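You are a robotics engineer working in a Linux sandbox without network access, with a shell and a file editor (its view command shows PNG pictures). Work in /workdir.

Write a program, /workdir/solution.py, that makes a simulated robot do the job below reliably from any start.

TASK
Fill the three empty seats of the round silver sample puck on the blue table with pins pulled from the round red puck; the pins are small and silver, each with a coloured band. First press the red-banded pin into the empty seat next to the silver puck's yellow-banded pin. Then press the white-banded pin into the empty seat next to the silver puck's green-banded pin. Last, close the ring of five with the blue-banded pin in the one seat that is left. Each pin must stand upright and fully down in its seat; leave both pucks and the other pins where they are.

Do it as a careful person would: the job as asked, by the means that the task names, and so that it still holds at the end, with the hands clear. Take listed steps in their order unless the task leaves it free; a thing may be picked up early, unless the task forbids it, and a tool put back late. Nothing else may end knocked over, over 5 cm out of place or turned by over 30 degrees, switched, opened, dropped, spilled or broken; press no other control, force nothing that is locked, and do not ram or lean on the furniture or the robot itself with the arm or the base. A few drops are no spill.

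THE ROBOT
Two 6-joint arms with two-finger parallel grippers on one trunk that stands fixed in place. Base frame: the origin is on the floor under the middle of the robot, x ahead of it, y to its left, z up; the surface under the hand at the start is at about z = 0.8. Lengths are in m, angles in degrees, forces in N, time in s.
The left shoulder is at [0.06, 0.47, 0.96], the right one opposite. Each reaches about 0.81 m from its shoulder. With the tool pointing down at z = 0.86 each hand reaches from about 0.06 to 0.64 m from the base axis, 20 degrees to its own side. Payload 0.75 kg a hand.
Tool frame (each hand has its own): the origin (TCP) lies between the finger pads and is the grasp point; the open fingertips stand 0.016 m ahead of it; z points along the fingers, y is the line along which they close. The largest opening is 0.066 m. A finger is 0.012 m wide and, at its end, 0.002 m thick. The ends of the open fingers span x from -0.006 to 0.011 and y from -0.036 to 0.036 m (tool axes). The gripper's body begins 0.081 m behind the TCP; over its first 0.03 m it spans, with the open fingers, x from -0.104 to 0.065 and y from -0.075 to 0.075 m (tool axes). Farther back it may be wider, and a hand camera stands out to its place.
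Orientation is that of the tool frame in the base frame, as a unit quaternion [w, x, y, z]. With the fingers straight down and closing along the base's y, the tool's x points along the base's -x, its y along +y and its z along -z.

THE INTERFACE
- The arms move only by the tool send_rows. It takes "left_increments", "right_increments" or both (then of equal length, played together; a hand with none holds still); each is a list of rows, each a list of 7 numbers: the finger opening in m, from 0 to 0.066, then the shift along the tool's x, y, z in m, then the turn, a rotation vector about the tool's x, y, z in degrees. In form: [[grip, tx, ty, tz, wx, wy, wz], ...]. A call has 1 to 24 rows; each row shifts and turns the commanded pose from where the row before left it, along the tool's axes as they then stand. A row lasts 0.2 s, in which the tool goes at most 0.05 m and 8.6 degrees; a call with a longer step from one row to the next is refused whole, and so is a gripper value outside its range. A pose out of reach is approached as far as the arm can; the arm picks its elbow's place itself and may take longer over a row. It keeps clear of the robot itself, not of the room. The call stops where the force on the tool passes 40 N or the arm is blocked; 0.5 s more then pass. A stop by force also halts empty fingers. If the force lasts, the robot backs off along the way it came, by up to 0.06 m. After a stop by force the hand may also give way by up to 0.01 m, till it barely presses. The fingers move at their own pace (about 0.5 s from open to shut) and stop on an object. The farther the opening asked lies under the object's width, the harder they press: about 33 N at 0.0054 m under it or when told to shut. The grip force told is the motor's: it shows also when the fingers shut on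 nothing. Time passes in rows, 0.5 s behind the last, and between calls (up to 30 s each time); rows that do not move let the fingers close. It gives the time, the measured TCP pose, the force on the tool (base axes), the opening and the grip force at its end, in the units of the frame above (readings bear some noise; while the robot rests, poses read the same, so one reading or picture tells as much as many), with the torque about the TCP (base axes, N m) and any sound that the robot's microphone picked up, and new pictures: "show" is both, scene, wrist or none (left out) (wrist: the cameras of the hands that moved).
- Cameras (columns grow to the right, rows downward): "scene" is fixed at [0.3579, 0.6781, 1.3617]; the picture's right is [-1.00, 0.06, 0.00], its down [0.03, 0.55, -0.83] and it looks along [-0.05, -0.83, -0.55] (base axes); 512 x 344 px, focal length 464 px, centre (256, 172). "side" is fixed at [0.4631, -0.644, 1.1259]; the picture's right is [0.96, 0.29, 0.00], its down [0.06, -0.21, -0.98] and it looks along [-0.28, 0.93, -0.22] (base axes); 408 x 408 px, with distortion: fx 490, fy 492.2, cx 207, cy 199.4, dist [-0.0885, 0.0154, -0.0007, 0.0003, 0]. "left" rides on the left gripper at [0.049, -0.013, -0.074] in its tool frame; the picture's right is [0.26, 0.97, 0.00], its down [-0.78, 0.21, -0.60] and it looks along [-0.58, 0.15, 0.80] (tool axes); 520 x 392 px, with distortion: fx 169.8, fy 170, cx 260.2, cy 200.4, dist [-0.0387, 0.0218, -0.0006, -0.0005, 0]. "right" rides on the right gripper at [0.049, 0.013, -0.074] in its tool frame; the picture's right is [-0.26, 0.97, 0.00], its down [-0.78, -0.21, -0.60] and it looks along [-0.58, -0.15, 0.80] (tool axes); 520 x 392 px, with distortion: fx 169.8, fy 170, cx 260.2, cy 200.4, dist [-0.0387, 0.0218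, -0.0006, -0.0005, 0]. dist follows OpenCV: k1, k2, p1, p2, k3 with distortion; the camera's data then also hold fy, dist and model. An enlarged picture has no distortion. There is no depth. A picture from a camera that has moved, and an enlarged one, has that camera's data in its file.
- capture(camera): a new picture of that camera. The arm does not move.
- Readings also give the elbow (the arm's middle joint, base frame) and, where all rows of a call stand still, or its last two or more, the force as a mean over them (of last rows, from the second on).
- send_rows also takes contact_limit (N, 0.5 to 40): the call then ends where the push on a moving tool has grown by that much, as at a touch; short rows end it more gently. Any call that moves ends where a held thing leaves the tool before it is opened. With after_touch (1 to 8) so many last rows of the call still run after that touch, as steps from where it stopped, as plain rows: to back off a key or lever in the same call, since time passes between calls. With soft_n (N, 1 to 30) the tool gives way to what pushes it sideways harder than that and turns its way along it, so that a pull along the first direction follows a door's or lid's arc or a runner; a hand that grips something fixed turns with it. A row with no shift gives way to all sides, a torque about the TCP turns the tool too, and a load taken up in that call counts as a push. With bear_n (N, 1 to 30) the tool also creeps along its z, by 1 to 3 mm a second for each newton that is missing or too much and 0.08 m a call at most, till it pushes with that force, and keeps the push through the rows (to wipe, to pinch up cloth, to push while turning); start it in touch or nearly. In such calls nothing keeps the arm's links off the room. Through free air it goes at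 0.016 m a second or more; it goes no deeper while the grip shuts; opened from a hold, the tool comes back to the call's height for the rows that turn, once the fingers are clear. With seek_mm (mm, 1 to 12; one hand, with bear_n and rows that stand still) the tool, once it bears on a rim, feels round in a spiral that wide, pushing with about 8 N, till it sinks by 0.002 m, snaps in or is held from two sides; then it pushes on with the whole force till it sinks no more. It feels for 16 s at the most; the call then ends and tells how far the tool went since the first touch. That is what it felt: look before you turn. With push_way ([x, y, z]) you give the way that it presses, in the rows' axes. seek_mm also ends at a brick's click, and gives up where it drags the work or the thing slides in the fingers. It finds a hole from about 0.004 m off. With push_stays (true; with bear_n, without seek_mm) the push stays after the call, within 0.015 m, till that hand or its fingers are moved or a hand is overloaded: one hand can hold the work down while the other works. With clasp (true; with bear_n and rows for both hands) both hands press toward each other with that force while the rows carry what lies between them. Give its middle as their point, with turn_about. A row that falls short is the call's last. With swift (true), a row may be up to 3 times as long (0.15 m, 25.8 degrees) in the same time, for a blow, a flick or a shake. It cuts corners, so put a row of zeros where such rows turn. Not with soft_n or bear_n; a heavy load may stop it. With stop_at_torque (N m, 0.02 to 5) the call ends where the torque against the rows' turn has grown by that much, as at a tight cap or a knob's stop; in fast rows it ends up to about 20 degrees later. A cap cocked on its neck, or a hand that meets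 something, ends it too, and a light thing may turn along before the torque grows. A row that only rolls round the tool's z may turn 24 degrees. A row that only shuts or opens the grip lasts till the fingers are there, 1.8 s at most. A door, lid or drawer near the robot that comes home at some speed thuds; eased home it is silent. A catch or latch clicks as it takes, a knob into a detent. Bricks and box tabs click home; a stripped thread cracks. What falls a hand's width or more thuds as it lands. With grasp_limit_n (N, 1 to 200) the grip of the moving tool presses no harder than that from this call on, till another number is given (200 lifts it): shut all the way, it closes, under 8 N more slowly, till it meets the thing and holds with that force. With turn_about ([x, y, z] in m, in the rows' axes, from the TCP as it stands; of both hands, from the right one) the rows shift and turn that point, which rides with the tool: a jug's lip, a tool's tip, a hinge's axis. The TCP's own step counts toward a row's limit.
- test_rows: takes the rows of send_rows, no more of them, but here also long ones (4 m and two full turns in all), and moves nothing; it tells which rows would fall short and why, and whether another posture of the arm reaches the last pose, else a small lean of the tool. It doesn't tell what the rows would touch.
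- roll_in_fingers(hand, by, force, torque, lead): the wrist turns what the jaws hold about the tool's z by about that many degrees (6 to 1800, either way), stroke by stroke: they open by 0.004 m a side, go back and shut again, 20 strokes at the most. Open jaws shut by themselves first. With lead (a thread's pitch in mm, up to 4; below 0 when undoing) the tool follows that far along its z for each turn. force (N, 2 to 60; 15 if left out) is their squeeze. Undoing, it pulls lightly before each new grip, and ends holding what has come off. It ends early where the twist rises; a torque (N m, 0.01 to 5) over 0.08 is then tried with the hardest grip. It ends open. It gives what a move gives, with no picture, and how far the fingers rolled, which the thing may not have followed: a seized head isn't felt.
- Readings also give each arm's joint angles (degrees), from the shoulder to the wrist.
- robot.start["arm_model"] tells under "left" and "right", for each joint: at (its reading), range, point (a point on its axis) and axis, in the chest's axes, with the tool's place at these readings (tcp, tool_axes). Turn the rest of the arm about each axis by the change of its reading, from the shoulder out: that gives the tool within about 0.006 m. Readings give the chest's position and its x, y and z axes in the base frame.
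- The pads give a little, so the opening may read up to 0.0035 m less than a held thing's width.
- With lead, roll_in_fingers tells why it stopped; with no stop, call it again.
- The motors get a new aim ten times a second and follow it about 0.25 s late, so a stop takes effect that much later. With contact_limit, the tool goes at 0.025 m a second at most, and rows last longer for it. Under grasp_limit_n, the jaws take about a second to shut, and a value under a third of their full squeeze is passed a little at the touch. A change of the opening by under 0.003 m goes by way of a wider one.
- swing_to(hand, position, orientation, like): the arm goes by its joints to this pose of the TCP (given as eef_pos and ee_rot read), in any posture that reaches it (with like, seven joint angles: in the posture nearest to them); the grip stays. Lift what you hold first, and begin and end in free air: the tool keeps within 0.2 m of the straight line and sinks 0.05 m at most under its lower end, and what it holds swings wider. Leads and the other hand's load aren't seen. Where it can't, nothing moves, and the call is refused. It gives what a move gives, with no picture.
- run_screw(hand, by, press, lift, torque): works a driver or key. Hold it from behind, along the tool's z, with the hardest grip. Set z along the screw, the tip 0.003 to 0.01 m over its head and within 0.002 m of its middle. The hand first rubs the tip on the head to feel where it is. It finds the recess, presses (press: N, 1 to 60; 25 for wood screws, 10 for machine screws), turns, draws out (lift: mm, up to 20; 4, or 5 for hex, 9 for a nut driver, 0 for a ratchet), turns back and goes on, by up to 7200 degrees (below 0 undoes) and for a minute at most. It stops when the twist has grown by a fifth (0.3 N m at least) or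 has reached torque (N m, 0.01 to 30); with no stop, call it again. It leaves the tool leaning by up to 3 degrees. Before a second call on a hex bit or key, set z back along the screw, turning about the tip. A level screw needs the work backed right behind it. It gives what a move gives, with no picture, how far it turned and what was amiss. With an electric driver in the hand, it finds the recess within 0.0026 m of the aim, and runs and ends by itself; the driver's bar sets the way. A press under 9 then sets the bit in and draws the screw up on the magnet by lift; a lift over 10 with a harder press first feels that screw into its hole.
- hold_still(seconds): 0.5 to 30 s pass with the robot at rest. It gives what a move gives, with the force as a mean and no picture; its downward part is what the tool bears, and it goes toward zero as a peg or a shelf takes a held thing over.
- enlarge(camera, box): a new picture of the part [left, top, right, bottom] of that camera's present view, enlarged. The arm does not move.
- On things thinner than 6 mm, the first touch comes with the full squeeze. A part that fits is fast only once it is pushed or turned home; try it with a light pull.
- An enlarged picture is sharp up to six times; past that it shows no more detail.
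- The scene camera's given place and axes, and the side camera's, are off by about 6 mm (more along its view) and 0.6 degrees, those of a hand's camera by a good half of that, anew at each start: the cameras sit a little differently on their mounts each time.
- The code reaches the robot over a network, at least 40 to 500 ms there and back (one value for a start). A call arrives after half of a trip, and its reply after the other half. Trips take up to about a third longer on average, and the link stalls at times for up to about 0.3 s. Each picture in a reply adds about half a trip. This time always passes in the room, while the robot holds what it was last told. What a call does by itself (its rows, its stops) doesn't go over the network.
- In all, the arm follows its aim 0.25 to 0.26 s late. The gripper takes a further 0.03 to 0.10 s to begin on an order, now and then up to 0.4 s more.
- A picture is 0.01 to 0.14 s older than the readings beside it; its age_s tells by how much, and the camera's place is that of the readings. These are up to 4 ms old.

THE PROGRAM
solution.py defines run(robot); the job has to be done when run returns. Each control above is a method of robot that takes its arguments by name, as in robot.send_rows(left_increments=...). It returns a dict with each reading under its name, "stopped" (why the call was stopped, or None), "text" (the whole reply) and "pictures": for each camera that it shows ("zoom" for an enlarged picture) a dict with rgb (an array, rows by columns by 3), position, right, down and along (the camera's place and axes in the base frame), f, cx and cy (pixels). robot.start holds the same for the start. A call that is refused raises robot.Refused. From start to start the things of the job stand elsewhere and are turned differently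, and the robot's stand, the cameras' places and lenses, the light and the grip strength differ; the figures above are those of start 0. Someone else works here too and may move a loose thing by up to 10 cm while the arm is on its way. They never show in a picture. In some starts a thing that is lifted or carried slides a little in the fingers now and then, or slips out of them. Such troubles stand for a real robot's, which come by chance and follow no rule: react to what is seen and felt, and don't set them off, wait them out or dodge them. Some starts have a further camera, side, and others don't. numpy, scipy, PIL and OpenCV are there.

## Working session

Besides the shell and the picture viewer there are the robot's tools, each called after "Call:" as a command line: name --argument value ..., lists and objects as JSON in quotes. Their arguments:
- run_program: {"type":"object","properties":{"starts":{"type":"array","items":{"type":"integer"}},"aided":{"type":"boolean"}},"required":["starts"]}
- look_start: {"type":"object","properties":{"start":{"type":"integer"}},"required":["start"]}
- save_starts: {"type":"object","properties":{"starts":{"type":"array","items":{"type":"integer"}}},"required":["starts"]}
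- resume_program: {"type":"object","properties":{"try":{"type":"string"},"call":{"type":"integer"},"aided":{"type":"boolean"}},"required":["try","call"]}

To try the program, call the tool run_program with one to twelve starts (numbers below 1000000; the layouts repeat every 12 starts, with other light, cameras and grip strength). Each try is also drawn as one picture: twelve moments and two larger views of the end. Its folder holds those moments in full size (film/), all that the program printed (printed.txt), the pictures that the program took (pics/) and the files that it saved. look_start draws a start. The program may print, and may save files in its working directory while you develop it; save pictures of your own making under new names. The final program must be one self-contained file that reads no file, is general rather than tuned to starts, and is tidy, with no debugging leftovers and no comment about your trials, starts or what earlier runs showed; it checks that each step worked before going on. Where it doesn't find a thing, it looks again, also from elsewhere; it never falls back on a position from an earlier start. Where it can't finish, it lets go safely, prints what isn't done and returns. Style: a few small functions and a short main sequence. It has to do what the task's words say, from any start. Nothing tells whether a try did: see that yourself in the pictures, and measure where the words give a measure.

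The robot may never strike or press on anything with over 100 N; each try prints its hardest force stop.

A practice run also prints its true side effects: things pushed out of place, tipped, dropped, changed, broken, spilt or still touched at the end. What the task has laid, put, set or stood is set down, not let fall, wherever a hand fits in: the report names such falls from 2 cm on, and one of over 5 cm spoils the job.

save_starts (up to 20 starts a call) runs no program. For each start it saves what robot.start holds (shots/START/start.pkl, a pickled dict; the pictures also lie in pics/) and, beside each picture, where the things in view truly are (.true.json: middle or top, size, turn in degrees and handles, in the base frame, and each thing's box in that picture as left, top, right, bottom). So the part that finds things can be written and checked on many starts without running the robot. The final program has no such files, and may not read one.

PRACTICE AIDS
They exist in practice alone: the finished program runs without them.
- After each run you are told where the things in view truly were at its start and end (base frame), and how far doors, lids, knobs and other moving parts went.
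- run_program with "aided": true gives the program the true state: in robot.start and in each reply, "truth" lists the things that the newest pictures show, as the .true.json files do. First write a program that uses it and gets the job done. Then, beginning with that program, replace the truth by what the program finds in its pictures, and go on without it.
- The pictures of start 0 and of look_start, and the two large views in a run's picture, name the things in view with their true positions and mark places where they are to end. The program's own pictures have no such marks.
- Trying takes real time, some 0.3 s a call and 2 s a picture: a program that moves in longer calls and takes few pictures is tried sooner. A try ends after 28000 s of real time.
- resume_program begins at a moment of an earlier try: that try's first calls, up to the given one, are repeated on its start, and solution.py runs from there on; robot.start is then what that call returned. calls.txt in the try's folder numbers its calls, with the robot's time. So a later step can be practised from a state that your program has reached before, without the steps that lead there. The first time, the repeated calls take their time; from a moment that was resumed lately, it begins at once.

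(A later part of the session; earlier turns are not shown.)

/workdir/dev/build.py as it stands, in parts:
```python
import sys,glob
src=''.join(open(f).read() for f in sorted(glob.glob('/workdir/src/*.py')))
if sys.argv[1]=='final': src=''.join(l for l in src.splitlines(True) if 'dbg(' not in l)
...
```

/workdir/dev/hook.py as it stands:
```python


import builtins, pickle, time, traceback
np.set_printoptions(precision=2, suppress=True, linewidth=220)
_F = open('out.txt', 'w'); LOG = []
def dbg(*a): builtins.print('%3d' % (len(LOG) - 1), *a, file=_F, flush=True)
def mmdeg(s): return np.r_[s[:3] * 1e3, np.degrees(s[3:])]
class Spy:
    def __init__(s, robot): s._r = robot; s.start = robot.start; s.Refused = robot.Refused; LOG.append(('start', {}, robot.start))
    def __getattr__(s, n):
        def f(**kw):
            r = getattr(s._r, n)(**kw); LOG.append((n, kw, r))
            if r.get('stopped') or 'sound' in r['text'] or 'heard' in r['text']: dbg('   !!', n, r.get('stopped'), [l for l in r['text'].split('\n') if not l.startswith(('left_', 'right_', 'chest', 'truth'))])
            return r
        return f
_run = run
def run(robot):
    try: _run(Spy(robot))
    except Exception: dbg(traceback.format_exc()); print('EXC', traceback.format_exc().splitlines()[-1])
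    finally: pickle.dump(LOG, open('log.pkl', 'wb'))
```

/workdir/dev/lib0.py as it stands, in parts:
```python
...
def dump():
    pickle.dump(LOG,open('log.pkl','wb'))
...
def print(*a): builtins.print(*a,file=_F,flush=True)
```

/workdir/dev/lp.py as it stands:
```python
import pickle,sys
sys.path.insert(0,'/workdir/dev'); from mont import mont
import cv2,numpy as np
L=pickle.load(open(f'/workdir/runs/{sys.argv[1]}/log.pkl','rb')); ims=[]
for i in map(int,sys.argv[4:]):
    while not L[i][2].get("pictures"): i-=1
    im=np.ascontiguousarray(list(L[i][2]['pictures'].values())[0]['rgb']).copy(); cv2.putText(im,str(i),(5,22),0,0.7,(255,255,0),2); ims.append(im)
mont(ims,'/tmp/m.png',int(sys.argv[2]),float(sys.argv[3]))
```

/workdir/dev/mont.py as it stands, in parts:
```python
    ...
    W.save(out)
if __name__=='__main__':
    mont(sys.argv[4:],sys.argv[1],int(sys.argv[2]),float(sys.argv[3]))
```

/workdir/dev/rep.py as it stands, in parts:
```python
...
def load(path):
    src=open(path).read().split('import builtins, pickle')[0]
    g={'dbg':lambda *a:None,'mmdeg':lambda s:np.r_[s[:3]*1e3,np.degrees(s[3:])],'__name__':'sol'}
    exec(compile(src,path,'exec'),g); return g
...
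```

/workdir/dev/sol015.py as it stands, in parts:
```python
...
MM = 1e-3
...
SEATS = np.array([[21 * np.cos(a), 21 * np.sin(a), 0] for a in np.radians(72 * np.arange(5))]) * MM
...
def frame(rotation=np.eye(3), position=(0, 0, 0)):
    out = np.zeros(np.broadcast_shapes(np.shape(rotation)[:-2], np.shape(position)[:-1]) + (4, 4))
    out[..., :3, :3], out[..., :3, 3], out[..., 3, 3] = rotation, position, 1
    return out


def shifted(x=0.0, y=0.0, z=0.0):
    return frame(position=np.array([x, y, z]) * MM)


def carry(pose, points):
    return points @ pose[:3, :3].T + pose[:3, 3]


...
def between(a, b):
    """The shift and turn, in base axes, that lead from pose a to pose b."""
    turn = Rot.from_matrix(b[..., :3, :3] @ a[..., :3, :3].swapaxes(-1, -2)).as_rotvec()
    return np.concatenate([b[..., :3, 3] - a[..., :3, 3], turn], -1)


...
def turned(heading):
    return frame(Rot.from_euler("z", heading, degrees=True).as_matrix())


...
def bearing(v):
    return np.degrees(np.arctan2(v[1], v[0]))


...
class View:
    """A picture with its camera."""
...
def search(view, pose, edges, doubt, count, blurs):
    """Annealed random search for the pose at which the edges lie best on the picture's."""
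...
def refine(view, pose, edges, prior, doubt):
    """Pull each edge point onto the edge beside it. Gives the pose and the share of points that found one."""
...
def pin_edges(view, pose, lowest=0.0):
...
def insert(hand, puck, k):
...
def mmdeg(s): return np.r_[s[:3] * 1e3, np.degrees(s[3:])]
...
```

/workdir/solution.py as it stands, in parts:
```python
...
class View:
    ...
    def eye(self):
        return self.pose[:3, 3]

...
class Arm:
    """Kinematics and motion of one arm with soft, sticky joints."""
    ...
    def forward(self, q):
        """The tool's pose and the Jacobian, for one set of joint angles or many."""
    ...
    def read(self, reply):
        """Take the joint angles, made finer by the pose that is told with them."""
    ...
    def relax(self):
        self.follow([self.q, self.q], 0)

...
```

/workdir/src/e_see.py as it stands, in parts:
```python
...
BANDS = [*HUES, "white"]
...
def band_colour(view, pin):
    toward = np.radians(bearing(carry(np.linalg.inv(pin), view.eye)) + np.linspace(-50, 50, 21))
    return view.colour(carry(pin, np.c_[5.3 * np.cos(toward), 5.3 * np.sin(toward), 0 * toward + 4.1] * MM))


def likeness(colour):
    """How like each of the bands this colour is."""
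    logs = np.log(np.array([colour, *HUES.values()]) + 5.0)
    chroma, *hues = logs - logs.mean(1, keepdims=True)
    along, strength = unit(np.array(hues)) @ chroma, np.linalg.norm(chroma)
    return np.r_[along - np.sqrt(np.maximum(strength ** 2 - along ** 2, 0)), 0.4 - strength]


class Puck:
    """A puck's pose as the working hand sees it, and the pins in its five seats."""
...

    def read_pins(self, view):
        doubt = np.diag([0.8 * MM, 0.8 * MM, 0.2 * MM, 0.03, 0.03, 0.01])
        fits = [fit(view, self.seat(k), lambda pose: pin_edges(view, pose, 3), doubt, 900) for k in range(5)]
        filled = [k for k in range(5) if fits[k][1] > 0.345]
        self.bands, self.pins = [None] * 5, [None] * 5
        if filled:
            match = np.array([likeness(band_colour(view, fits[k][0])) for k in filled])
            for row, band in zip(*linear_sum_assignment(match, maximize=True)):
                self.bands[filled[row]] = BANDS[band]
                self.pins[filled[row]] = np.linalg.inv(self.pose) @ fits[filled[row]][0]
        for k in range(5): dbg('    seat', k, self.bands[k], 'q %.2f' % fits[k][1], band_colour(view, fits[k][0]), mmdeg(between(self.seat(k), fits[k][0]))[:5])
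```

View /tmp/m.png

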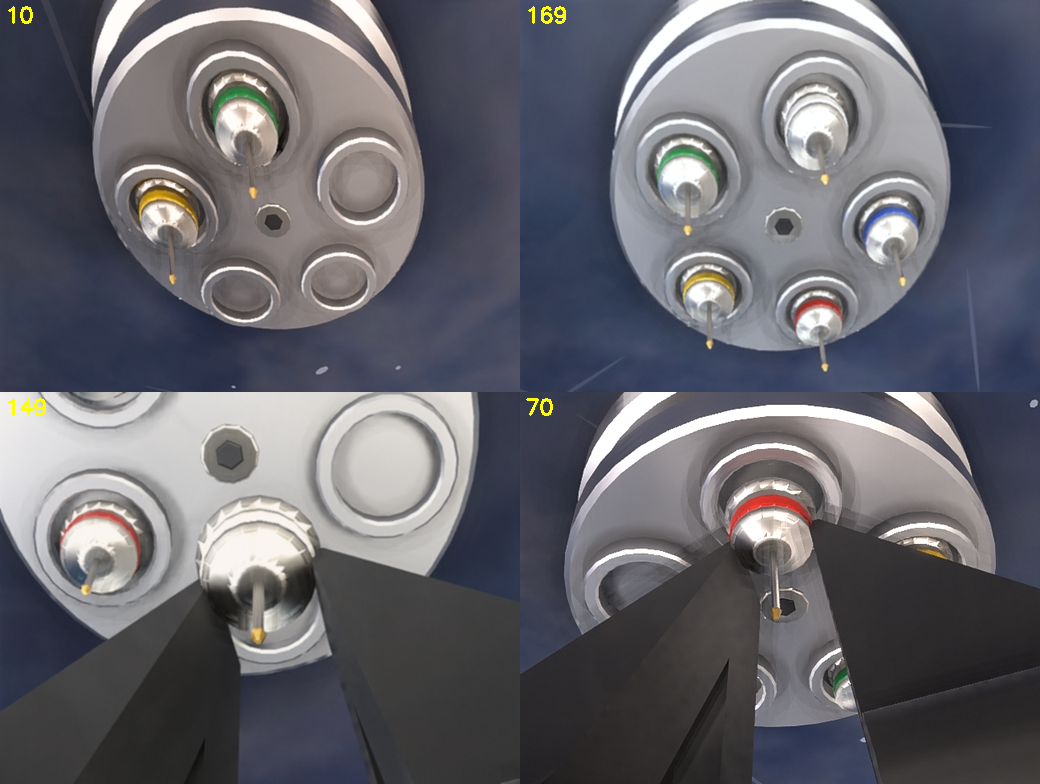

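```bash
cd /workdir && grep -E "pin q|settle at|survey" runs/016_start21/out.txt | awk '$1>=64 && $1<=95' | cut -c1-120; echo;  grep -E "pin q|settle at|survey|coarse" runs/016_start30/out.txt | awk '$1>=19 && $1<=46' | cut -c1-120; grep -E "seat|survey s" runs/016_start27/out.txt | awk '$1==169' | cut -c1-120; grep -E "!!|dq" runs/016_start31/out.txt | tail -8 | cut -c1-150; python3 dev/lp.py 016_start21 2 1.0 68 70 81 97; cp /tmp/m.png /tmp/m1.png
```

```text
 64   settle at [ 3.43 -0.27  9.99] miss 0.12 
 66   settle at [ 1.27 -0.87  2.18] miss 0.96 
 68   settle at [ 0.69 -0.8  -0.23] miss 1.12 dipped
 70     pin q 0.51 [-0.76 -0.17  0.65  0.85 -1.21] corner at [-0.25 -0.11  2.41] gap 0.0094
 72     pin q 0.55 [-0.29  0.    0.4  -0.51 -0.08] corner at [ 0.04 -0.13  2.  ] gap 0.0094
 77     pin q 0.56 [-0.01 -0.03  0.    0.27  0.02] corner at [ 0.05 -0.09  2.  ] gap 0.0094
 77   survey silver ['red', None, None, 'green', 'yellow'] [ 429.98 -181.62  821.3 ] lean 1.7
 80     pin q 0.56 [-0.09  0.    0.11 -0.09  0.  ] corner at [ 0.14 -0.1   1.89] gap 0.0094
 83     pin q 0.56 [-0.04  0.    0.04 -0.16  0.01] corner at [ 0.18 -0.1   1.85] gap 0.0094
 83   settle at [ 1.03 -1.2  24.58] miss 4.28 
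 85     pin q 0.55 [ 0.02 -0.02  0.01 -0.04  0.01] corner at [ 0.16 -0.08  1.84] gap 0.0094
 85   settle at [ 1.52 -1.51  9.47] miss 1.37 
 87     pin q 0.55 [ 0.02 -0.01  0.   -0.29  0.08] corner at [ 0.13 -0.08  1.83] gap 0.0094
 87   settle at [0.84 0.04 5.7 ] miss 0.17 
 89     pin q 0.55 [ 0.02 -0.01 -0.   -0.07 -0.52] corner at [ 0.13 -0.07  1.83] gap 0.0094
 89   settle at [ 1.32 -0.42  4.17] miss 0.86 dipped
 91     pin q 0.55 [ 0.02 -0.01 -0.    0.17 -0.48] corner at [ 0.12 -0.05  1.83] gap 0.0094
 91   settle at [ 1.12 -0.06  5.59] miss 0.20 
 93     pin q 0.44 [-0.08 -0.06 -0.03  0.38 -0.78] corner at [0.22 0.02 1.86] gap 0.0094
 93   settle at [-0.17 -0.23  2.95] miss 0.44 dipped
 95     pin q 0.51 [ 0.37  0.03  0.29  0.12 -3.88] corner at [-0.03 -0.01  1.58] gap 0.0094
 95   settle at [ 1.08 -0.47  5.99] miss 0.37 

 19   settle at [ 2.15 -0.04  9.95] miss 1.02 
 21   settle at [ 2.26 -0.03  4.11] miss 0.91 
 23   settle at [ 1.16  0.04 -0.23] miss 1.24 dipped
 25     pin q 0.54 [-0.05 -0.34  0.95 -0.37 -0.7 ] corner at [-0.08 -0.02  2.01] gap 0.0094
 27     pin q 0.59 [-0.01  0.   -0.   -0.22  0.05] corner at [-0.07 -0.03  2.01] gap 0.0094
 32     pin q 0.57 [ 0.06  0.02 -0.07  0.52 -0.49] corner at [-0.12 -0.04  2.08] gap 0.0094
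 32   survey silver [None, 'green', 'yellow', None, None] [428.5  -14.53 821.92] lean 1.4
 35     pin q 0.58 [ 0.03  0.01 -0.03 -0.04 -0.07] corner at [-0.14 -0.05  2.11] gap 0.0094
 35   coarse [-0.62  0.03 35.08 -0.06 -0.84 -0.11]
 38     pin q 0.57 [-0.1   0.01  0.1   0.17  0.13] corner at [-0.05 -0.06  2.01] gap 0.0094
 38   coarse [ 0.49 -0.86 24.24  0.12  0.11  0.  ]
 38   settle at [ 0.49 -0.86 24.24] miss 4.28 
 40     pin q 0.63 [-0.   -0.01 -0.01 -0.15 -0.04] corner at [-0.04 -0.05  2.02] gap 0.0094
 40   settle at [ 1.94 -0.06 10.96] miss 0.12 
 42     pin q 0.62 [ 0.01 -0.01 -0.   -0.17 -0.03] corner at [-0.06 -0.05  2.02] gap 0.0094
 42   settle at [1.31 0.06 8.08] miss 0.15 
 44     pin q 0.64 [ 0.02 -0.02  0.   -0.15 -0.29] corner at [-0.07 -0.04  2.02] gap 0.0094
 44   settle at [0.88 0.05 4.  ] miss 0.44 dipped
 46     pin q 0.61 [ 0.05 -0.01  0.02 -0.08 -0.65] corner at [-0.1  -0.03  2.01] gap 0.0094
 46   settle at [ 1.72 -0.41  3.94] miss 1.35 dipped
169     seat 0 yellow q 0.41 [126.81 107.45  67.21] [-0.57 -0.33 -0.01 -0.19 -0.37]
169     seat 1 red q 0.61 [154.76  51.47  46.57] [ 0.73  0.29  0.05 -0.07  0.33]
169     seat 2 blue q 0.60 [ 58.92  82.97 161.33] [ 0.71  0.33  0.05 -0.17  0.22]
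169     seat 3 green q 0.58 [227.55 228.49 224.64] [ 0.99  0.23  0.04  0.55 -0.21]
169     seat 4 white q 0.43 [239.29 239.19 233.18] [-1.36 -0.3  -0.04  0.46 -0.23]
169   survey silver ['yellow', 'red', 'blue', 'green', 'white'] [517.8  -79.08 819.34] lean 4.7
 89       dq [ 0.   -2.55  0.    2.49  0.85 -3.51] miss [ 0.02 -0.1  -0.14 -0.33 -0.17  0.27] sag [ 0.01 -0.02 -0.21 -0.46  0.21 -0.14] [0.17 1.2  0.3
 90       dq [ 11.58  25.6  -50.4   45.89  13.4  -65.07] miss [ 0.14  0.69 -1.68 -0.17  1.22 -0.23] sag [ 0.    0.01 -0.17 -0.38  0.25 -0.2 ] [0.17 1.
 94    !! send_rows stopped in row 4 (right hand): the force on the tool passed its limit at 40 N (the readings are from after the stop); the commande
 94       dq [-1.52 -5.28 12.67 -1.97 -7.24  2.87] miss [ 1.07  3.18 -8.85  1.19  5.15 -2.24] sag [-0.05 -0.27  0.1  -0.31 -0.02 -0.11] [0.16 0.96 0.2
 95    !! send_rows stopped in row 4 (right hand): the force on the tool passed its limit at 40 N (the readings are from after the stop); the commande
 95       dq [-1.07 -3.18  8.85 -1.19 -5.15  2.24] miss [ 0.69  2.03 -5.67  0.7   3.27 -1.95] sag [-0.05 -0.27  0.1  -0.31 -0.02 -0.11] [0.16 0.96 0.2
 96    !! send_rows stopped in row 4 (right hand): the force on the tool passed its limit at 40 N (the readings are from after the stop); the commande
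 96       dq [-0.69 -2.03  5.67 -0.7  -3.27  1.95] miss [ 0.7   1.54 -4.89  0.09  2.93 -1.47] sag [-0.05 -0.27  0.1  -0.31 -0.02 -0.11] [0.16 0.96 0.2
```

```bash
cd /workdir && grep -E "approach|==" runs/016_start21/out.txt runs/016_start30/out.txt | cut -c1-120; python3 - <<'E'
import pickle,numpy as np
np.set_printoptions(precision=1,suppress=True)
for run,col,calls in (('016_start21','white',(68,70,72,87,93,97,101)),('016_start30','red',(23,25,27,42,44,46,50,58,70))):
    L=pickle.load(open(f'/workdir/runs/{run}/log.pkl','rb'))
    for i in calls:
        T=L[i][2]['truth']; pin=[t for t in T if t['name']==col+' sample pin'][0]; seats=[np.array(t['top']) for t in T if t['name'].startswith('seat')]
        c=np.array(pin['centre']); d=min(((c-s)*1e3 for s in seats),key=np.linalg.norm) if seats else None
        print(run,i,d,pin['tilt'],pin['foot_top_z'],L[i-1][2]['right_force'])
E
python3 dev/lp.py 016_start30 2 1.0 25 38 44 46; cp /tmp/m.png /tmp/m2.png
```

```text
runs/016_start21/out.txt: 13 == red right tilt 15 cost 0.4
runs/016_start21/out.txt: 13   approach red 4 cost 0.0 clr 4.1 el 126 w 30 sw 0
runs/016_start21/out.txt: 32   approach silver 0 cost 0.0 clr 9.0 el 97 w 43 sw 0
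runs/016_start21/out.txt: 58 == white right tilt 15 cost 0.4
runs/016_start21/out.txt: 58   approach red 3 cost 0.0 clr 9.0 el 128 w 29 sw 0
runs/016_start21/out.txt: 77   approach silver 2 cost 0.0 clr 9.0 el 97 w 44 sw 0
runs/016_start30/out.txt: 13 == red right tilt 18 cost 0.2
runs/016_start30/out.txt: 13   approach red 4 cost 0.0 clr 6.2 el 117 w 29 sw 0
runs/016_start30/out.txt: 32   approach silver 3 cost 0.0 clr 8.4 el 73 w 49 sw 0
016_start21 68 [-86. -95.   9.] 0 [0.822, 0.84] [-3.9, -3.0, -0.2]
016_start21 70 [-86. -96.   9.] 0 [0.822, 0.84] [0.7, 1.8, 2.0]
016_start21 72 [-86. -94.  34.] 2 [0.846, 0.865] [4.6, 2.9, -1.2]
016_start21 87 [ 1.  2. 14.] 2 [0.826, 0.845] [-2.6, -1.7, -2.0]
016_start21 93 [ 0.  0. 11.] 10 [0.823, 0.843] [-1.4, -0.9, 2.9]
016_start21 97 [ 0. -1. 11.] 12 [0.822, 0.843] [-0.9, 0.0, 2.6]
016_start21 101 [-1. -1. 11.] 12 [0.822, 0.843] [-1.6, 0.2, 3.5]
016_start30 23 [ -30. -179.    9.] 0 [0.822, 0.84] [1.9, 1.8, -0.1]
016_start30 25 [ -30. -179.    9.] 0 [0.822, 0.84] [2.3, 1.0, -0.3]
016_start30 27 [ -31. -179.   34.] 1 [0.847, 0.866] [-0.5, -0.2, -4.3]
016_start30 42 [ 1.  2. 16.] 2 [0.829, 0.848] [-7.5, -9.7, -1.8]
016_start30 44 [ 1.  1. 12.] 1 [0.825, 0.844] [-4.1, -4.7, 1.4]
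016_start30 46 [ 2.  2. 12.] 0 [0.825, 0.843] [-0.2, -1.1, 1.9]
016_start30 50 [ 1.  2. 12.] 0 [0.825, 0.843] [3.4, 4.8, 2.2]
016_start30 58 [ 1.  1. 12.] 0 [0.825, 0.843] [-5.4, -6.5, 0.3]
016_start30 70 [ 0. -1. 14.] 0 [0.826, 0.845] [-7.5, -8.1, -3.2]
```

View /tmp/m1.png

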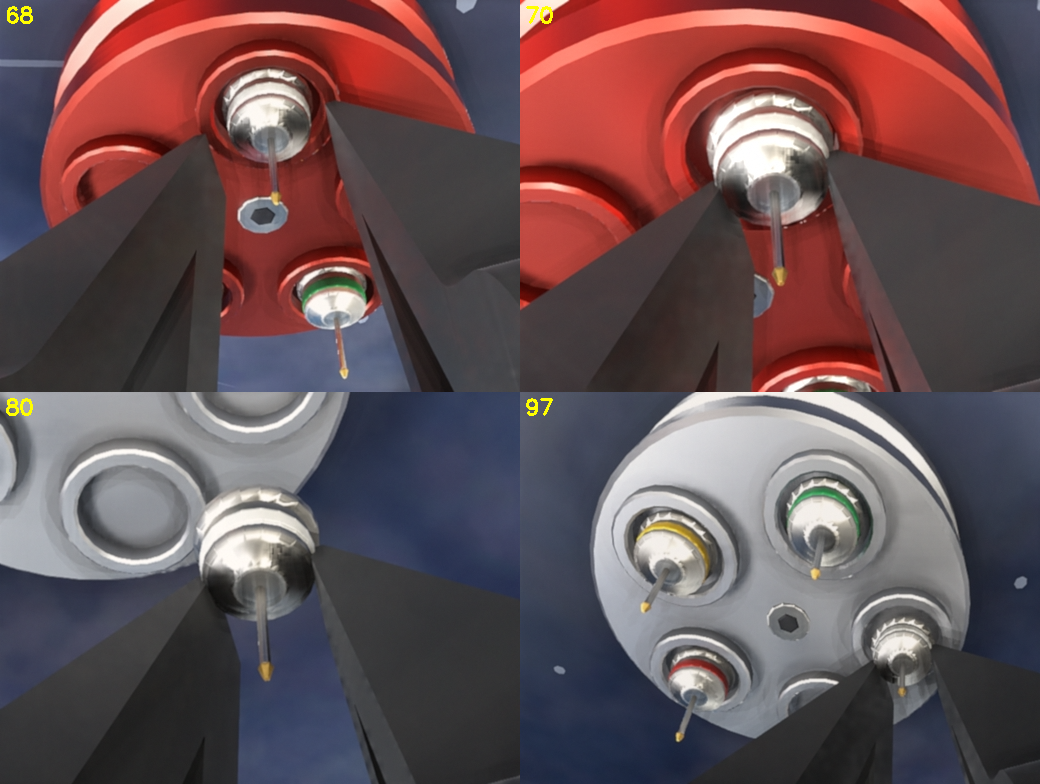

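```bash
cd /workdir && cat > dev/bias.py <<'E'
import pickle,sys,re,numpy as np,glob
from scipy.spatial.transform import Rotation as R
np.set_printoptions(precision=1,suppress=True,floatmode='fixed',sign=' ')
V=lambda s:np.array(s.split(),float)
rows=[]
for run in sys.argv[1:]:
    L=pickle.load(open(f'/workdir/runs/{run}/log.pkl','rb')); cur=None; jobs=[]
    for l in open(f'/workdir/runs/{run}/out.txt'):
        m=re.search(r'== (\w+) (\w+) tilt (\d+)',l)
        if m: cur=dict(col=m[1],arm=m[2],tilt=int(m[3]),pre=None,c=[],b=[],ins=False); jobs.append(cur)
        if not cur: continue
        if 'approach silver' in l: cur['ins']=True
        m=re.search(r'corner at \[(.*?)\]',l)
        if m: cur['c'].append(V(m[1]))
        m=re.search(r'(?:settle at|pressed|coarse) \[(.*?)\]',l)
        if m:
            at=V(m[1])[:3]; i=int(l[:4])
            if not cur['c']: cur['pre']=at+[-0.55/np.tan(np.radians(cur['tilt'])),0,3]
            elif cur['ins'] and at[2]<14:
                r=L[i][2]; T=r['truth']; pin=[t for t in T if t['name']==cur['col']+' sample pin']
                P=[t for t in T if t['name']=='silver sample puck']; S=[np.array(t['top']) for t in T if t['name'].startswith('seat')]
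                if not pin or not P or len(S)<3 or pin[0]['tilt']>4: continue
                pin=pin[0]; P=P[0]; c=np.array(pin['centre']); seats=[np.array([np.cos(a),np.sin(a),0])*0.021 for a in np.radians(P['yaw']+72*np.arange(5))]
                ctr=np.mean([s-min(seats,key=lambda o:np.linalg.norm((s-P['centre']-o)[:2])) for s in S]+[np.r_[P['centre'][:2],.822]],0)
                d=min(((c-ctr-o)*1e3 for o in seats),key=np.linalg.norm); d[2]=(c[2]+sum(pin['foot_top_z']))/3*1e3-831
                w,x,y,z=L[i-1][2][cur['arm']+'_ee_rot']; ty=R.from_quat([x,y,z,w]).as_matrix()[:,1]; h=np.arctan2(-ty[0],ty[1])
                cur['b'].append((R.from_euler('z',-h).apply(d)-at,cur['c'][-1]))
    for j in jobs:
        if len(j['b'])<2: continue
        b=np.mean([x[0] for x in j['b']],0); c=np.mean([x[1] for x in j['b']],0); a=np.radians(23+j['tilt']); ray=np.array([np.sin(a),0,-np.cos(a)]); per=np.array([np.cos(a),0,np.sin(a)])
        true=c-b; first=j['c'][0]; pre=j['pre']
        rows.append((b@ray,(pre-true)@ray,(first-c)@per,(pre-first)@per,b@per,b[1]))
        print(run[4:].ljust(8),j['col'][:3],j['tilt'],len(j['b']),'pre',pre[::2],'first',first[::2],'true',true[::2],'| bias ray %5.1f | from pre ray %5.1f | slide perp %5.1f | grasp perp %5.1f'%rows[-1][:4])
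r=np.array(rows); print(r.mean(0).round(2).tolist(),r.std(0).round(2).tolist()); pickle.dump(r,open('/tmp/bias.pkl','wb'))
E
python3 dev/bias.py $(ls runs | grep -E '^01[456]_') > /tmp/bias.txt; awk '{print}' /tmp/bias.txt | grep -E 'start(21|30|4|6|9|11|19|23|24) ' | cut -c1-160; tail -1 /tmp/bias.txt; python3 - <<'E'
import pickle,numpy as np
r=pickle.load(open('/tmp/bias.pkl','rb')); s=np.abs(r[:,2])>0.45
print(len(r),s.sum(),'noslide: bias',r[~s,0].mean(),r[~s,0].std(),'from pre',r[~s,1].mean(),r[~s,1].std()); print(np.round(r[s][:,:4],1)); print(np.polyfit(r[~s,3],r[~s,1],1),np.corrcoef(r[~s,3],r[~s,1])[0,1])
E
```

```text
start4   red 21 5 pre [-1.1  3.1] first [-2.0  3.0] true [-2.3  4.9] | bias ray   0.3 | from pre ray   2.2 | slide perp  -1.3 | grasp perp   0.8
start4   whi 21 6 pre [-0.9  3.0] first [-0.5  3.1] true [-0.1  3.0] | bias ray  -0.3 | from pre ray  -0.6 | slide perp   0.1 | grasp perp  -0.3
start4   blu 21 4 pre [-0.4  2.9] first [-0.5  3.1] true [-0.6  3.2] | bias ray  -0.0 | from pre ray   0.4 | slide perp   0.0 | grasp perp  -0.1
start11  red 21 4 pre [-1.3  2.6] first [-1.4  2.5] true [-1.3  4.3] | bias ray   0.1 | from pre ray   1.2 | slide perp  -0.9 | grasp perp   0.0
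start11  whi 21 4 pre [-1.2  2.6] first [-0.9  2.8] true [-0.0  2.4] | bias ray   0.2 | from pre ray  -0.9 | slide perp  -1.6 | grasp perp  -0.3
start11  blu 21 7 pre [-0.9  3.0] first [-0.2  3.5] true [-0.1  3.4] | bias ray  -0.1 | from pre ray  -0.3 | slide perp  -0.0 | grasp perp  -0.7
start19  red 45 14 pre [-0.6  3.1] first [-0.7  3.1] true [-0.4  3.7] | bias ray  -0.2 | from pre ray   0.0 | slide perp  -0.7 | grasp perp   0.0
start19  whi 45 10 pre [-0.6  2.9] first [-0.8  3.0] true [-0.3  3.1] | bias ray   0.3 | from pre ray  -0.2 | slide perp  -0.9 | grasp perp   0.0
start19  blu 42 4 pre [ 0.3  2.9] first [ 0.4  3.2] true [ 1.0  3.2] | bias ray  -0.4 | from pre ray  -0.4 | slide perp  -0.1 | grasp perp  -0.3
start6   red 18 8 pre [-1.4  3.2] first [-1.2  2.8] true [-1.6  5.1] | bias ray   0.6 | from pre ray   1.6 | slide perp  -1.1 | grasp perp   0.1
start6   whi 18 4 pre [-1.0  3.2] first [-0.2  2.5] true [-2.1  3.1] | bias ray   0.2 | from pre ray   0.7 | slide perp   0.9 | grasp perp  -0.1
start6   blu 18 5 pre [-1.7  3.2] first [-1.2  3.0] true [-1.8  3.7] | bias ray   0.9 | from pre ray   0.5 | slide perp  -0.0 | grasp perp  -0.2
start9   red 18 5 pre [-1.0  2.7] first [-0.6  2.4] true [-0.7  3.9] | bias ray   0.6 | from pre ray   0.7 | slide perp  -0.6 | grasp perp  -0.1
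start9   whi 15 6 pre [-2.4  2.7] first [-1.9  2.3] true [-2.1  3.0] | bias ray   0.4 | from pre ray   0.0 | slide perp  -0.0 | grasp perp  -0.1
start9   blu 18 6 pre [-1.9  2.6] first [-1.4  2.2] true [-1.5  2.4] | bias ray  -0.3 | from pre ray  -0.4 | slide perp  -0.1 | grasp perp  -0.1
start21  red 15 5 pre [-1.8  2.9] first [-1.0  2.4] true [-1.3  2.9] | bias ray   0.6 | from pre ray  -0.3 | slide perp   0.0 | grasp perp  -0.3
start21  whi 15 4 pre [-1.4  2.8] first [-0.2  2.4] true [-0.9  3.0] | bias ray   1.5 | from pre ray  -0.1 | slide perp   0.1 | grasp perp  -0.7
start23  red 21 5 pre [-0.7  3.0] first [-0.6  3.1] true [-0.7  4.6] | bias ray   0.4 | from pre ray   1.2 | slide perp  -0.9 | grasp perp  -0.1
start23  whi 21 4 pre [-2.0  3.3] first [-1.6  3.0] true [-1.1  5.0] | bias ray   0.5 | from pre ray   0.6 | slide perp  -1.4 | grasp perp  -0.1
start23  blu 21 6 pre [-1.1  3.0] first [-1.1  3.2] true [-1.0  3.4] | bias ray   0.5 | from pre ray   0.2 | slide perp   0.0 | grasp perp  -0.1
start24  red 21 21 pre [-2.0  2.6] first [-1.8  2.5] true [-2.2  3.0] | bias ray   0.5 | from pre ray   0.4 | slide perp  -0.0 | grasp perp  -0.0
start24  whi 21 10 pre [-1.4  2.7] first [-1.0  2.5] true [-1.3  2.9] | bias ray   0.4 | from pre ray   0.0 | slide perp  -0.0 | grasp perp  -0.1
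start24  blu 21 7 pre [-0.3  3.2] first [-0.1  3.2] true [-0.5  3.6] | bias ray   0.2 | from pre ray   0.4 | slide perp  -0.1 | grasp perp  -0.1
start30  red 18 20 pre [-0.5  2.8] first [-0.1  2.0] true [-0.6  2.8] | bias ray   0.9 | from pre ray   0.1 | slide perp   0.1 | grasp perp   0.2
[0.13, 0.01, -0.21, -0.12, -0.05, 0.02] [0.5, 0.6, 0.41, 0.27, 0.25, 0.2]
60 11 noslide: bias 0.08707483721274258 0.5318621553891324 from pre -0.1435191902734276 0.39782250790270957
[[ 0.3  2.2 -1.3  0.8]
 [ 0.1  1.2 -0.9  0. ]
 [ 0.2 -0.9 -1.6 -0.3]
 [-0.2  0.  -0.7  0. ]
 [ 0.3 -0.2 -0.9  0. ]
 [ 0.6  1.6 -1.1  0.1]
 [ 0.2  0.7  0.9 -0.1]
 [ 0.6  0.7 -0.6 -0.1]
 [ 0.4  1.2 -0.9 -0.1]
 [ 0.5  0.6 -1.4 -0.1]
 [ 0.8  0.5 -0.7 -0.1]]
[ 0.42621759 -0.07971469] 0.28558330279518196
```

```bash
cd /workdir && cp solution.py dev/sol016.py && cat > dev/rep.py <<'E'
"""replay a logged run through a solution file; collect see_pin and read_pins calls"""
import pickle,sys,os,numpy as np
def load(path):
    src=open(path).read().split('import builtins, pickle')[0]
    g={'dbg':lambda *a:None,'mmdeg':lambda s:np.r_[s[:3]*1e3,np.degrees(s[3:])],'__name__':'sol'}
    exec(compile(src,path,'exec'),g); return g
def loadsrc():
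    import glob
    g={'dbg':lambda *a:None,'mmdeg':lambda s:np.r_[s[:3]*1e3,np.degrees(s[3:])],'__name__':'sol'}
    exec(compile(''.join(open(f).read() for f in sorted(glob.glob('/workdir/src/*.py'))),'src','exec'),g); return g
class Fake:
    class Refused(Exception): pass
    def __init__(s,L): s.L=L; s.i=0; s.start=L[0][2]
    def __getattr__(s,n):
        def f(**kw):
            s.i+=1; assert s.L[s.i][0]==n,(s.i,n,s.L[s.i][0]); return s.L[s.i][2]
        return f
if __name__=='__main__':
    run=sys.argv[1]; g=load(f'/workdir/runs/{run}/solution.py'); L=pickle.load(open(f'/workdir/runs/{run}/log.pkl','rb')); F=Fake(L); out=[]; reads=[]
    H=g['Hand']; old=H.see_pin; P=g['Puck']; oldr=P.read_pins
    def see(s,view=None):
        prior=s.pin.copy(); old(s,view)
        out.append(dict(i=F.i,pic=L[F.i][2]['pictures']['zoom'],cam=s.lens.pose.copy(),pose=s.pose.copy(),prior=prior,post=s.pin.copy(),close=view is not None,tips=s.tips.copy(),gap=s.gap,truth=L[F.i][2].get('truth')))
    def rd(s,view):
        oldr(s,view); reads.append(dict(i=F.i,pic=L[F.i][2]['pictures']['zoom'],cam=view.pose.copy(),pose=s.pose.copy(),name=s.name,bands=list(s.bands),truth=L[F.i][2].get('truth')))
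    H.see_pin=see; P.read_pins=rd
    try: g['run'](F)
    except Exception as e: print(run,repr(e))
    os.makedirs('/workdir/data',exist_ok=True)
    pickle.dump(out,open(f'/workdir/data/pins_{run}.pkl','wb')); pickle.dump(reads,open(f'/workdir/data/reads_{run}.pkl','wb')); print(run,len(out),F.i,len(L))
E
(ls runs | grep -E '^(016_|015_start(3|19|0|11)$|014)' | OMP_NUM_THREADS=1 xargs -P2 -n1 python3 dev/rep.py > /tmp/rep.txt 2>&1 &) 
python3 - <<'E'
import pickle
S=pickle.load(open('/workdir/runs/016_start31/log.pkl','rb'))[0][2]
open('/workdir/dev/x2.py','w').write('''
def run(robot):
    robot.start["arm_model"] = %r
    a = Arm(robot, "right")
    def go(dq, name):
        dq = np.radians(dq); q0 = a.q.copy(); path = np.linspace(a.q, a.q + dq, 5)
        load = np.radians(0.16 * np.eye(6)[1]); mid = path + a.sag - 3.5 * load
        aims = mid + np.sign(dq) * (a.friction + 1.2 * load)
        rows = []
        for pose in a.forward(np.vstack([aims, aims[-1], aims[-1]]))[0]:
            step = np.linalg.inv(a.aim) @ pose
            rows.append([0.0, *step[:3, 3].tolist(), *Rot.from_matrix(step[:3, :3]).as_rotvec(True).tolist()]); a.aim = pose
        r = robot.send_rows(right_increments=rows, show="none"); a.read(r)
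        if r["stopped"]: a.aim = a.pose
        dbg(name, np.degrees(a.q - q0), "el %%.0f" %% np.degrees(a.q[2]), r["right_force"], "%%.0f" %% np.linalg.norm(r["right_force"]), bool(r["stopped"]))
        a.grip = 0.0; a.relax()
    a.grip = 0.0
    a.aim = a.forward(a.q + a.sag - 3.5 * np.radians(0.16 * np.eye(6)[1]))[0]
    go([0, -4, 0, 0, 0, 0], "sh up")
    for k in range(3):
        go([0, 0, 2, 0, 0, 0], "el+")
        go([0, 0, 0, 0, -2, 0], "wr-")
        go([0, 0, 2, 0, -2, 0], "el+ wr-")
        go([0, -2, 0, 0, 2, 0], "sh- wr+")
        go([0, -1, 2, 0, -1, 0], "all in")
        go([0, 1, -2, 0, 1, 0], "all out")
        go([0, -1, 2, 0, 0, 0], "sh- el+")
''' % (S['arm_model'],))
E
cat src/*.py dev/x2.py dev/hook.py > solution.py
```

```text
(no output)
```

Call:
resume_program --try "016_start31" --call 93 --aided true

```text
start 31: the program ran to its end; ended at 302 s after 44 calls; force stops 6, the hardest at 40 N; side effects: none; picture: runs/017_start31/film.png
truly, at the start (base frame, m): red sample pin middle [0.613, -0.171, 0.831], turned -90.0 degrees; seat of the silver sample puck top [0.519, 0.098, 0.822], turned -10.0 degrees; white sample pin middle [0.593, -0.156, 0.831], turned -90.0 degrees; seat of the silver sample puck top [0.537, 0.062, 0.822], turned -10.0 degrees; blue sample pin middle [0.633, -0.156, 0.831], turned -90.0 degrees; seat of the silver sample puck top [0.515, 0.074, 0.822], turned -10.0 degrees; yellow sample pin middle [0.544, 0.101, 0.831], turned -10.0 degrees; silver sample puck middle [0.534, 0.083, 0.812], turned -10.0 degrees; green sample pin middle [0.555, 0.079, 0.831], turned -10.0 degrees; yellow sample pin middle [0.601, -0.133, 0.831], turned -90.0 degrees; green sample pin middle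 [0.625, -0.133, 0.831], turned -90.0 degrees; red sample puck middle [0.613, -0.15, 0.812], turned -90.0 degrees
truly, at the end (base frame, m): red sample pin middle [0.613, -0.171, 0.831], turned -90.0 degrees; seat of the silver sample puck top [0.519, 0.099, 0.822], turned -11.0 degrees; white sample pin middle [0.593, -0.156, 0.831], turned -90.0 degrees; seat of the silver sample puck top [0.536, 0.062, 0.822], turned -11.0 degrees; blue sample pin middle [0.633, -0.156, 0.831], turned -90.0 degrees; seat of the silver sample puck top [0.515, 0.074, 0.822], turned -11.0 degrees; yellow sample pin middle [0.544, 0.102, 0.831], turned -11.0 degrees; silver sample puck middle [0.534, 0.083, 0.812], turned -11.0 degrees; green sample pin middle [0.554, 0.079, 0.831], turned -11.0 degrees; yellow sample pin middle [0.601, -0.133, 0.831], turned -90.0 degrees; green sample pin middle [0.625, -0.133, 0.831], turned -90.0 degrees; red sample puck middle [0.613, -0.15, 0.812], turned -90.0 degrees
truly, parts that move: left shutter button slides from 0 (shut) to 3 (open) mm: -0 at the start, -0 to -0 on the way, -0 at the end; x-ray off button slides from 0 (shut) to 3 (open) mm: -0 at the start, -0 to -0 on the way, -0 at the end; right shutter button slides from 0 (shut) to 3 (open) mm: -0 at the start, -0 to -0 on the way, -0 at the end; x-ray start button slides from 0 (shut) to 3 (open) mm: -0 at the start, -0 to -0 on the way, -0 at the end; table top drawer slides from 0 (shut) to 340 (open) mm: 0 at the start, 0 to 0 on the way, 0 at the end; table middle drawer slides from 0 (shut) to 340 (open) mm: 0 at the start, 0 to 0 on the way, 0 at the end
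```

```bash
cd /workdir && grep -vE "dq|!!" runs/017_start31/out.txt | cut -c1-130; python3 - <<'E'
import pickle
L=pickle.load(open('/workdir/runs/016_start31/log.pkl','rb'))
for i in (90,94,95,96): r=L[i][2]; print(i,r['right_joint angles'],r['right_force'],r['right_torque'])
E
grep -E "==|approach|!!" runs/016_start31/out.txt | cut -c1-90
```

```text
  1 sh up [ 0.05 -5.1  -0.01  0.31 -0.01 -0.4 ] el 40 [14.5, 32.4, -4.3] 36 False
  3 el+ [ 0.03 -0.15  2.83 -0.15 -0.29  0.05] el 43 [9.3, 20.6, -4.1] 23 False
  5 wr- [ 0.02 -0.05  0.22 -0.2  -2.19 -0.08] el 44 [7.2, 14.0, -4.2] 16 False
  7 el+ wr- [ 0.01 -0.18  2.48 -0.01 -1.99  0.08] el 46 [11.3, 26.3, -2.4] 29 False
  9 sh- wr+ [ 0.   -3.2   0.56  0.39  1.86 -0.4 ] el 47 [9.8, 20.9, -5.7] 24 False
 11 all in [ 0.02 -2.37  3.02 -0.42 -1.59  0.39] el 51 [13.1, 31.2, -1.3] 34 False
 13 all out [ 0.02  0.01 -1.21 -0.27  0.78  0.13] el 51 [-9.5, -25.0, -1.4] 27 False
 15 sh- el+ [ 0.03 -2.3   2.84  0.12 -0.46 -0.17] el 54 [12.7, 31.3, -2.1] 34 False
 17 el+ [ 0.01 -0.09  2.4  -0.49 -0.19  0.22] el 57 [11.2, 23.8, -2.6] 26 False
 19 wr- [ 0.02 -0.07  0.04  0.   -1.78 -0.12] el 57 [7.8, 19.1, -3.5] 21 False
 21 el+ wr- [ 0.02 -0.08  2.3  -0.5  -2.03  0.4 ] el 59 [10.9, 26.2, -2.8] 29 False
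 23 sh- wr+ [ 0.01 -3.2   0.2  -0.12  2.19  0.08] el 60 [6.1, 15.0, -6.0] 17 False
 25 all in [ 0.02 -2.12  2.29 -0.19 -1.17 -0.18] el 62 [10.0, 22.3, -2.5] 25 False
 27 all out [-0.01  0.   -1.2   0.19  0.37 -0.23] el 62 [-10.4, -22.8, -2.3] 25 False
 29 sh- el+ [ 0.02 -2.31  2.6   0.03 -0.47 -0.06] el 64 [8.7, 20.9, -3.9] 23 False
 31 el+ [ 0.05 -0.14  2.42  0.1  -0.19 -0.31] el 67 [9.8, 23.7, -2.3] 26 False
 33 wr- [ 0.04 -0.08  0.21 -0.2  -2.18 -0.01] el 67 [6.0, 20.3, -3.0] 21 False
 35 el+ wr- [ 0.08 -0.13  2.59 -0.7  -2.3   0.81] el 70 [8.3, 23.7, -2.8] 25 False
 37 sh- wr+ [ 0.05 -3.44  0.13 -0.82  2.03  0.67] el 70 [10.1, 23.4, -0.2] 25 False
 39 all in [ 0.03 -2.45  2.6  -0.98 -1.11  0.81] el 73 [9.7, 24.2, -1.5] 26 False
 41 all out [-0.02  0.01 -1.31  0.45  0.8  -0.46] el 72 [-7.7, -19.7, -1.8] 21 False
 43 sh- el+ [ 0.04 -2.42  2.65 -1.71 -0.59  1.79] el 75 [7.8, 22.5, -0.1] 24 False
90 [52.6, 61.2, 0.0, 31.1, -9.6, 43.9, 5.0] [2.9, 4.1, -0.9] [-0.24, 0.06, -0.05]
94 [52.2, 59.1, 0.0, 34.9, -10.4, 41.8, 5.6] [-19.1, -26.0, -1.8] [0.22, -0.27, 0.03]
95 [51.8, 58.0, 0.0, 38.1, -10.9, 39.9, 5.9] [-15.5, -21.5, -3.6] [0.3, -0.14, 0.07]
96 [51.8, 57.5, 0.0, 38.9, -11.5, 39.6, 6.4] [-11.0, -15.4, -1.7] [0.21, -0.18, 0.04]
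 13 == red right tilt 45 cost 6.8
 13   approach red 4 cost 1.2 clr 9.0 el 80 w 26 sw 30
 32   approach silver 2 cost 2.8 clr 9.0 el 45 w 26 sw 0
 68    !! send_rows stopped in row 4 (right hand): the force on the tool passed its limit 
 74 == white right tilt 45 cost 3.7
 74   approach red 3 cost 0.8 clr 9.0 el 85 w 25 sw -20
 93   approach silver 4 cost 2.9 clr 9.0 el 45 w 33 sw 0
 94    !! send_rows stopped in row 4 (right hand): the force on the tool passed its limit 
 95    !! send_rows stopped in row 4 (right hand): the force on the tool passed its limit 
 96    !! send_rows stopped in row 4 (right hand): the force on the tool passed its limit 
    heading = approach(hand, puck, k, 24)
  File "solution.py", line 672, in approach
```

```bash
cd /workdir && sleep 420; cat /tmp/rep.txt; ls data | wc -l
```

```text
014_start4 30 150 151
015_start0 39 166 167
015_start11 30 146 147
015_start19 43 179 180
015_start3 Trouble("the silver puck's yellow and green pins are not seen")
015_start3 25 112 113
016_start20 37 162 163
Lost white the hand does not settle
016_start21 Trouble("the silver puck's yellow and green pins are not seen")
016_start21 47 149 150
016_start22 37 162 163
016_start23 49 194 195
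016_start24 53 198 199
016_start26 Trouble("the silver puck's yellow and green pins are not seen")
016_start26 0 13 14
22
```

```bash
cd /workdir && sleep 200; cat > dev/rp.py <<'E'
import sys,glob,pickle,numpy as np,time
sys.path.insert(0,'/workdir/dev'); from rep import loadsrc
np.set_printoptions(precision=2,suppress=True,linewidth=200)
g=loadsrc(); globals().update(g)
def truth_bands(d):
    T=d['truth']; P=[t for t in T if t['name']==d['name']+' sample puck'][0]; out=[None]*5; off=[None]*5
    pose=d['pose'].copy(); yaw=bearing(pose[:3,0]); yaw=P['yaw']+72*round((yaw-P['yaw'])/72); pose=frame(position=P['centre'])@turned(yaw)
    for t in T:
        if t['name'].endswith('sample pin') and abs(t['centre'][2]-.831)<.002:
            for k in range(5):
                if np.linalg.norm((carry(pose,SEATS[k])-t['centre'])[:2])<.004: out[k]=t['name'].split()[0]
    return out
if __name__=='__main__':
    F=[];E=[];bad=0;n=0;M=[];t0=time.time()
    orig=g['likeness']
    for p in sorted(glob.glob('/workdir/data/reads_*.pkl')):
        for d in pickle.load(open(p,'rb')):
            v=View(d['pic']); v.pose=d['cam']; pk=Puck(d['name']); pk.pose=d['pose']; lines=[]
            g['dbg']=lambda *a:lines.append(a); pk.read_pins(v); tb=truth_bands(d); n+=1
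            for k,a in enumerate([a for a in lines if 'seat' in a[0]]):
                q=float(a[3][2:]); (F if tb[k] else E).append((q,tb[k],p[20:-4],d['i']))
                if tb[k]: l=orig(a[4]); j=BANDS.index(tb[k]); M.append((round(l[j]-np.delete(l,j).max(),2),tb[k],p[20:-4],d['i']))
            if pk.bands!=tb: bad+=1; print(p[20:-4],d['i'],pk.bands,tb)
    print(n,bad,'%.2f s each'%((time.time()-t0)/n)); print(sorted(F)[:8]); print(sorted(E,key=lambda x:x[0])[-5:]); print(sorted(M)[:8])
E
cat > /tmp/e.py <<'E'
import sys; sys.path.insert(0,'/workdir/dev'); from ed import *
cut('e_see.py','    def read_pins',None,'''    def seated_pin(self, view, k):
        """Fit a pin to seat k, from several places within the play that the seat leaves it."""
        seat, doubt = self.seat(k), np.diag([0.8 * MM, 0.8 * MM, 0.2 * MM, 0.03, 0.03, 0.01])
        starts = [seat] + [seat @ turned(a) @ shifted(x=0.9) for a in range(0, 360, 45)]
        return max((refine(view, pose, pin_edges(view, pose, 3), seat, doubt) for pose in starts), key=lambda f: f[1])

    def read_pins(self, view):
        fits = [self.seated_pin(view, k) for k in range(5)]
        filled = [k for k in range(5) if fits[k][1] > 0.37]
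        self.bands, self.pins = [None] * 5, [None] * 5
        if filled:
            match = np.array([likeness(band_colour(view, fits[k][0])) for k in filled])
            for row, band in zip(*linear_sum_assignment(match, maximize=True)):
                self.bands[filled[row]] = BANDS[band]
                self.pins[filled[row]] = np.linalg.inv(self.pose) @ fits[filled[row]][0]
        for k in range(5): dbg('    seat', k, self.bands[k], 'q %.2f' % fits[k][1], band_colour(view, fits[k][0]), mmdeg(between(self.seat(k), fits[k][0]))[:5])


''')
E
python3 /tmp/e.py; cat /tmp/rep.txt | tail -3; timeout 350 python3 dev/rp.py
```

```text
016_start30 Trouble('the silver puck is out of reach')
016_start30 36 100 101
016_start29 32 150 151
```

```bash
cd /workdir && (OMP_NUM_THREADS=1 python3 dev/rp.py > /tmp/rp.txt 2>&1); cat /tmp/rp.txt
```

```text
(no output)
```

```bash
cd /workdir && ls -la data | head; free -m; python3 dev/rp.py; echo rc $?; tail -5 dev/rp.py
```

```text
total 433752
drwxr-xr-x 2 agent agent     4096 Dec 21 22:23 .
drwxr-xr-x 9 agent agent     4096 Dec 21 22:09 ..
-rw-r--r-- 1 agent agent 18456151 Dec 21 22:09 pins_014_start4.pkl
-rw-r--r-- 1 agent agent 23992798 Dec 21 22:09 pins_015_start0.pkl
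-rw-r--r-- 1 agent agent 18456412 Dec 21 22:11 pins_015_start11.pkl
-rw-r--r-- 1 agent agent 26452836 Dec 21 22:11 pins_015_start19.pkl
-rw-r--r-- 1 agent agent 15380536 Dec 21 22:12 pins_015_start3.pkl
-rw-r--r-- 1 agent agent 22760996 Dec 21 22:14 pins_016_start20.pkl
-rw-r--r-- 1 agent agent 28910232 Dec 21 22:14 pins_016_start21.pkl
               total        used        free      shared  buff/cache   available
Mem:            3987         256        3832          13          43        3730
Swap:              0           0           0
rc 0
            for k,a in enumerate([a for a in lines if 'seat' in a[0]]):
                q=float(a[3][2:]); (F if tb[k] else E).append((q,tb[k],p[20:-4],d['i']))
                if tb[k]: l=orig(a[4]); j=BANDS.index(tb[k]); M.append((round(l[j]-np.delete(l,j).max(),2),tb[k],p[20:-4],d['i']))
            if pk.bands!=tb: bad+=1; print(p[20:-4],d['i'],pk.bands,tb)
    print(n,bad,'%.2f s each'%((time.time()-t0)/n)); print(sorted(F)[:8]); print(sorted(E,key=lambda x:x[0])[-5:]); print(sorted(M)[:8])
```

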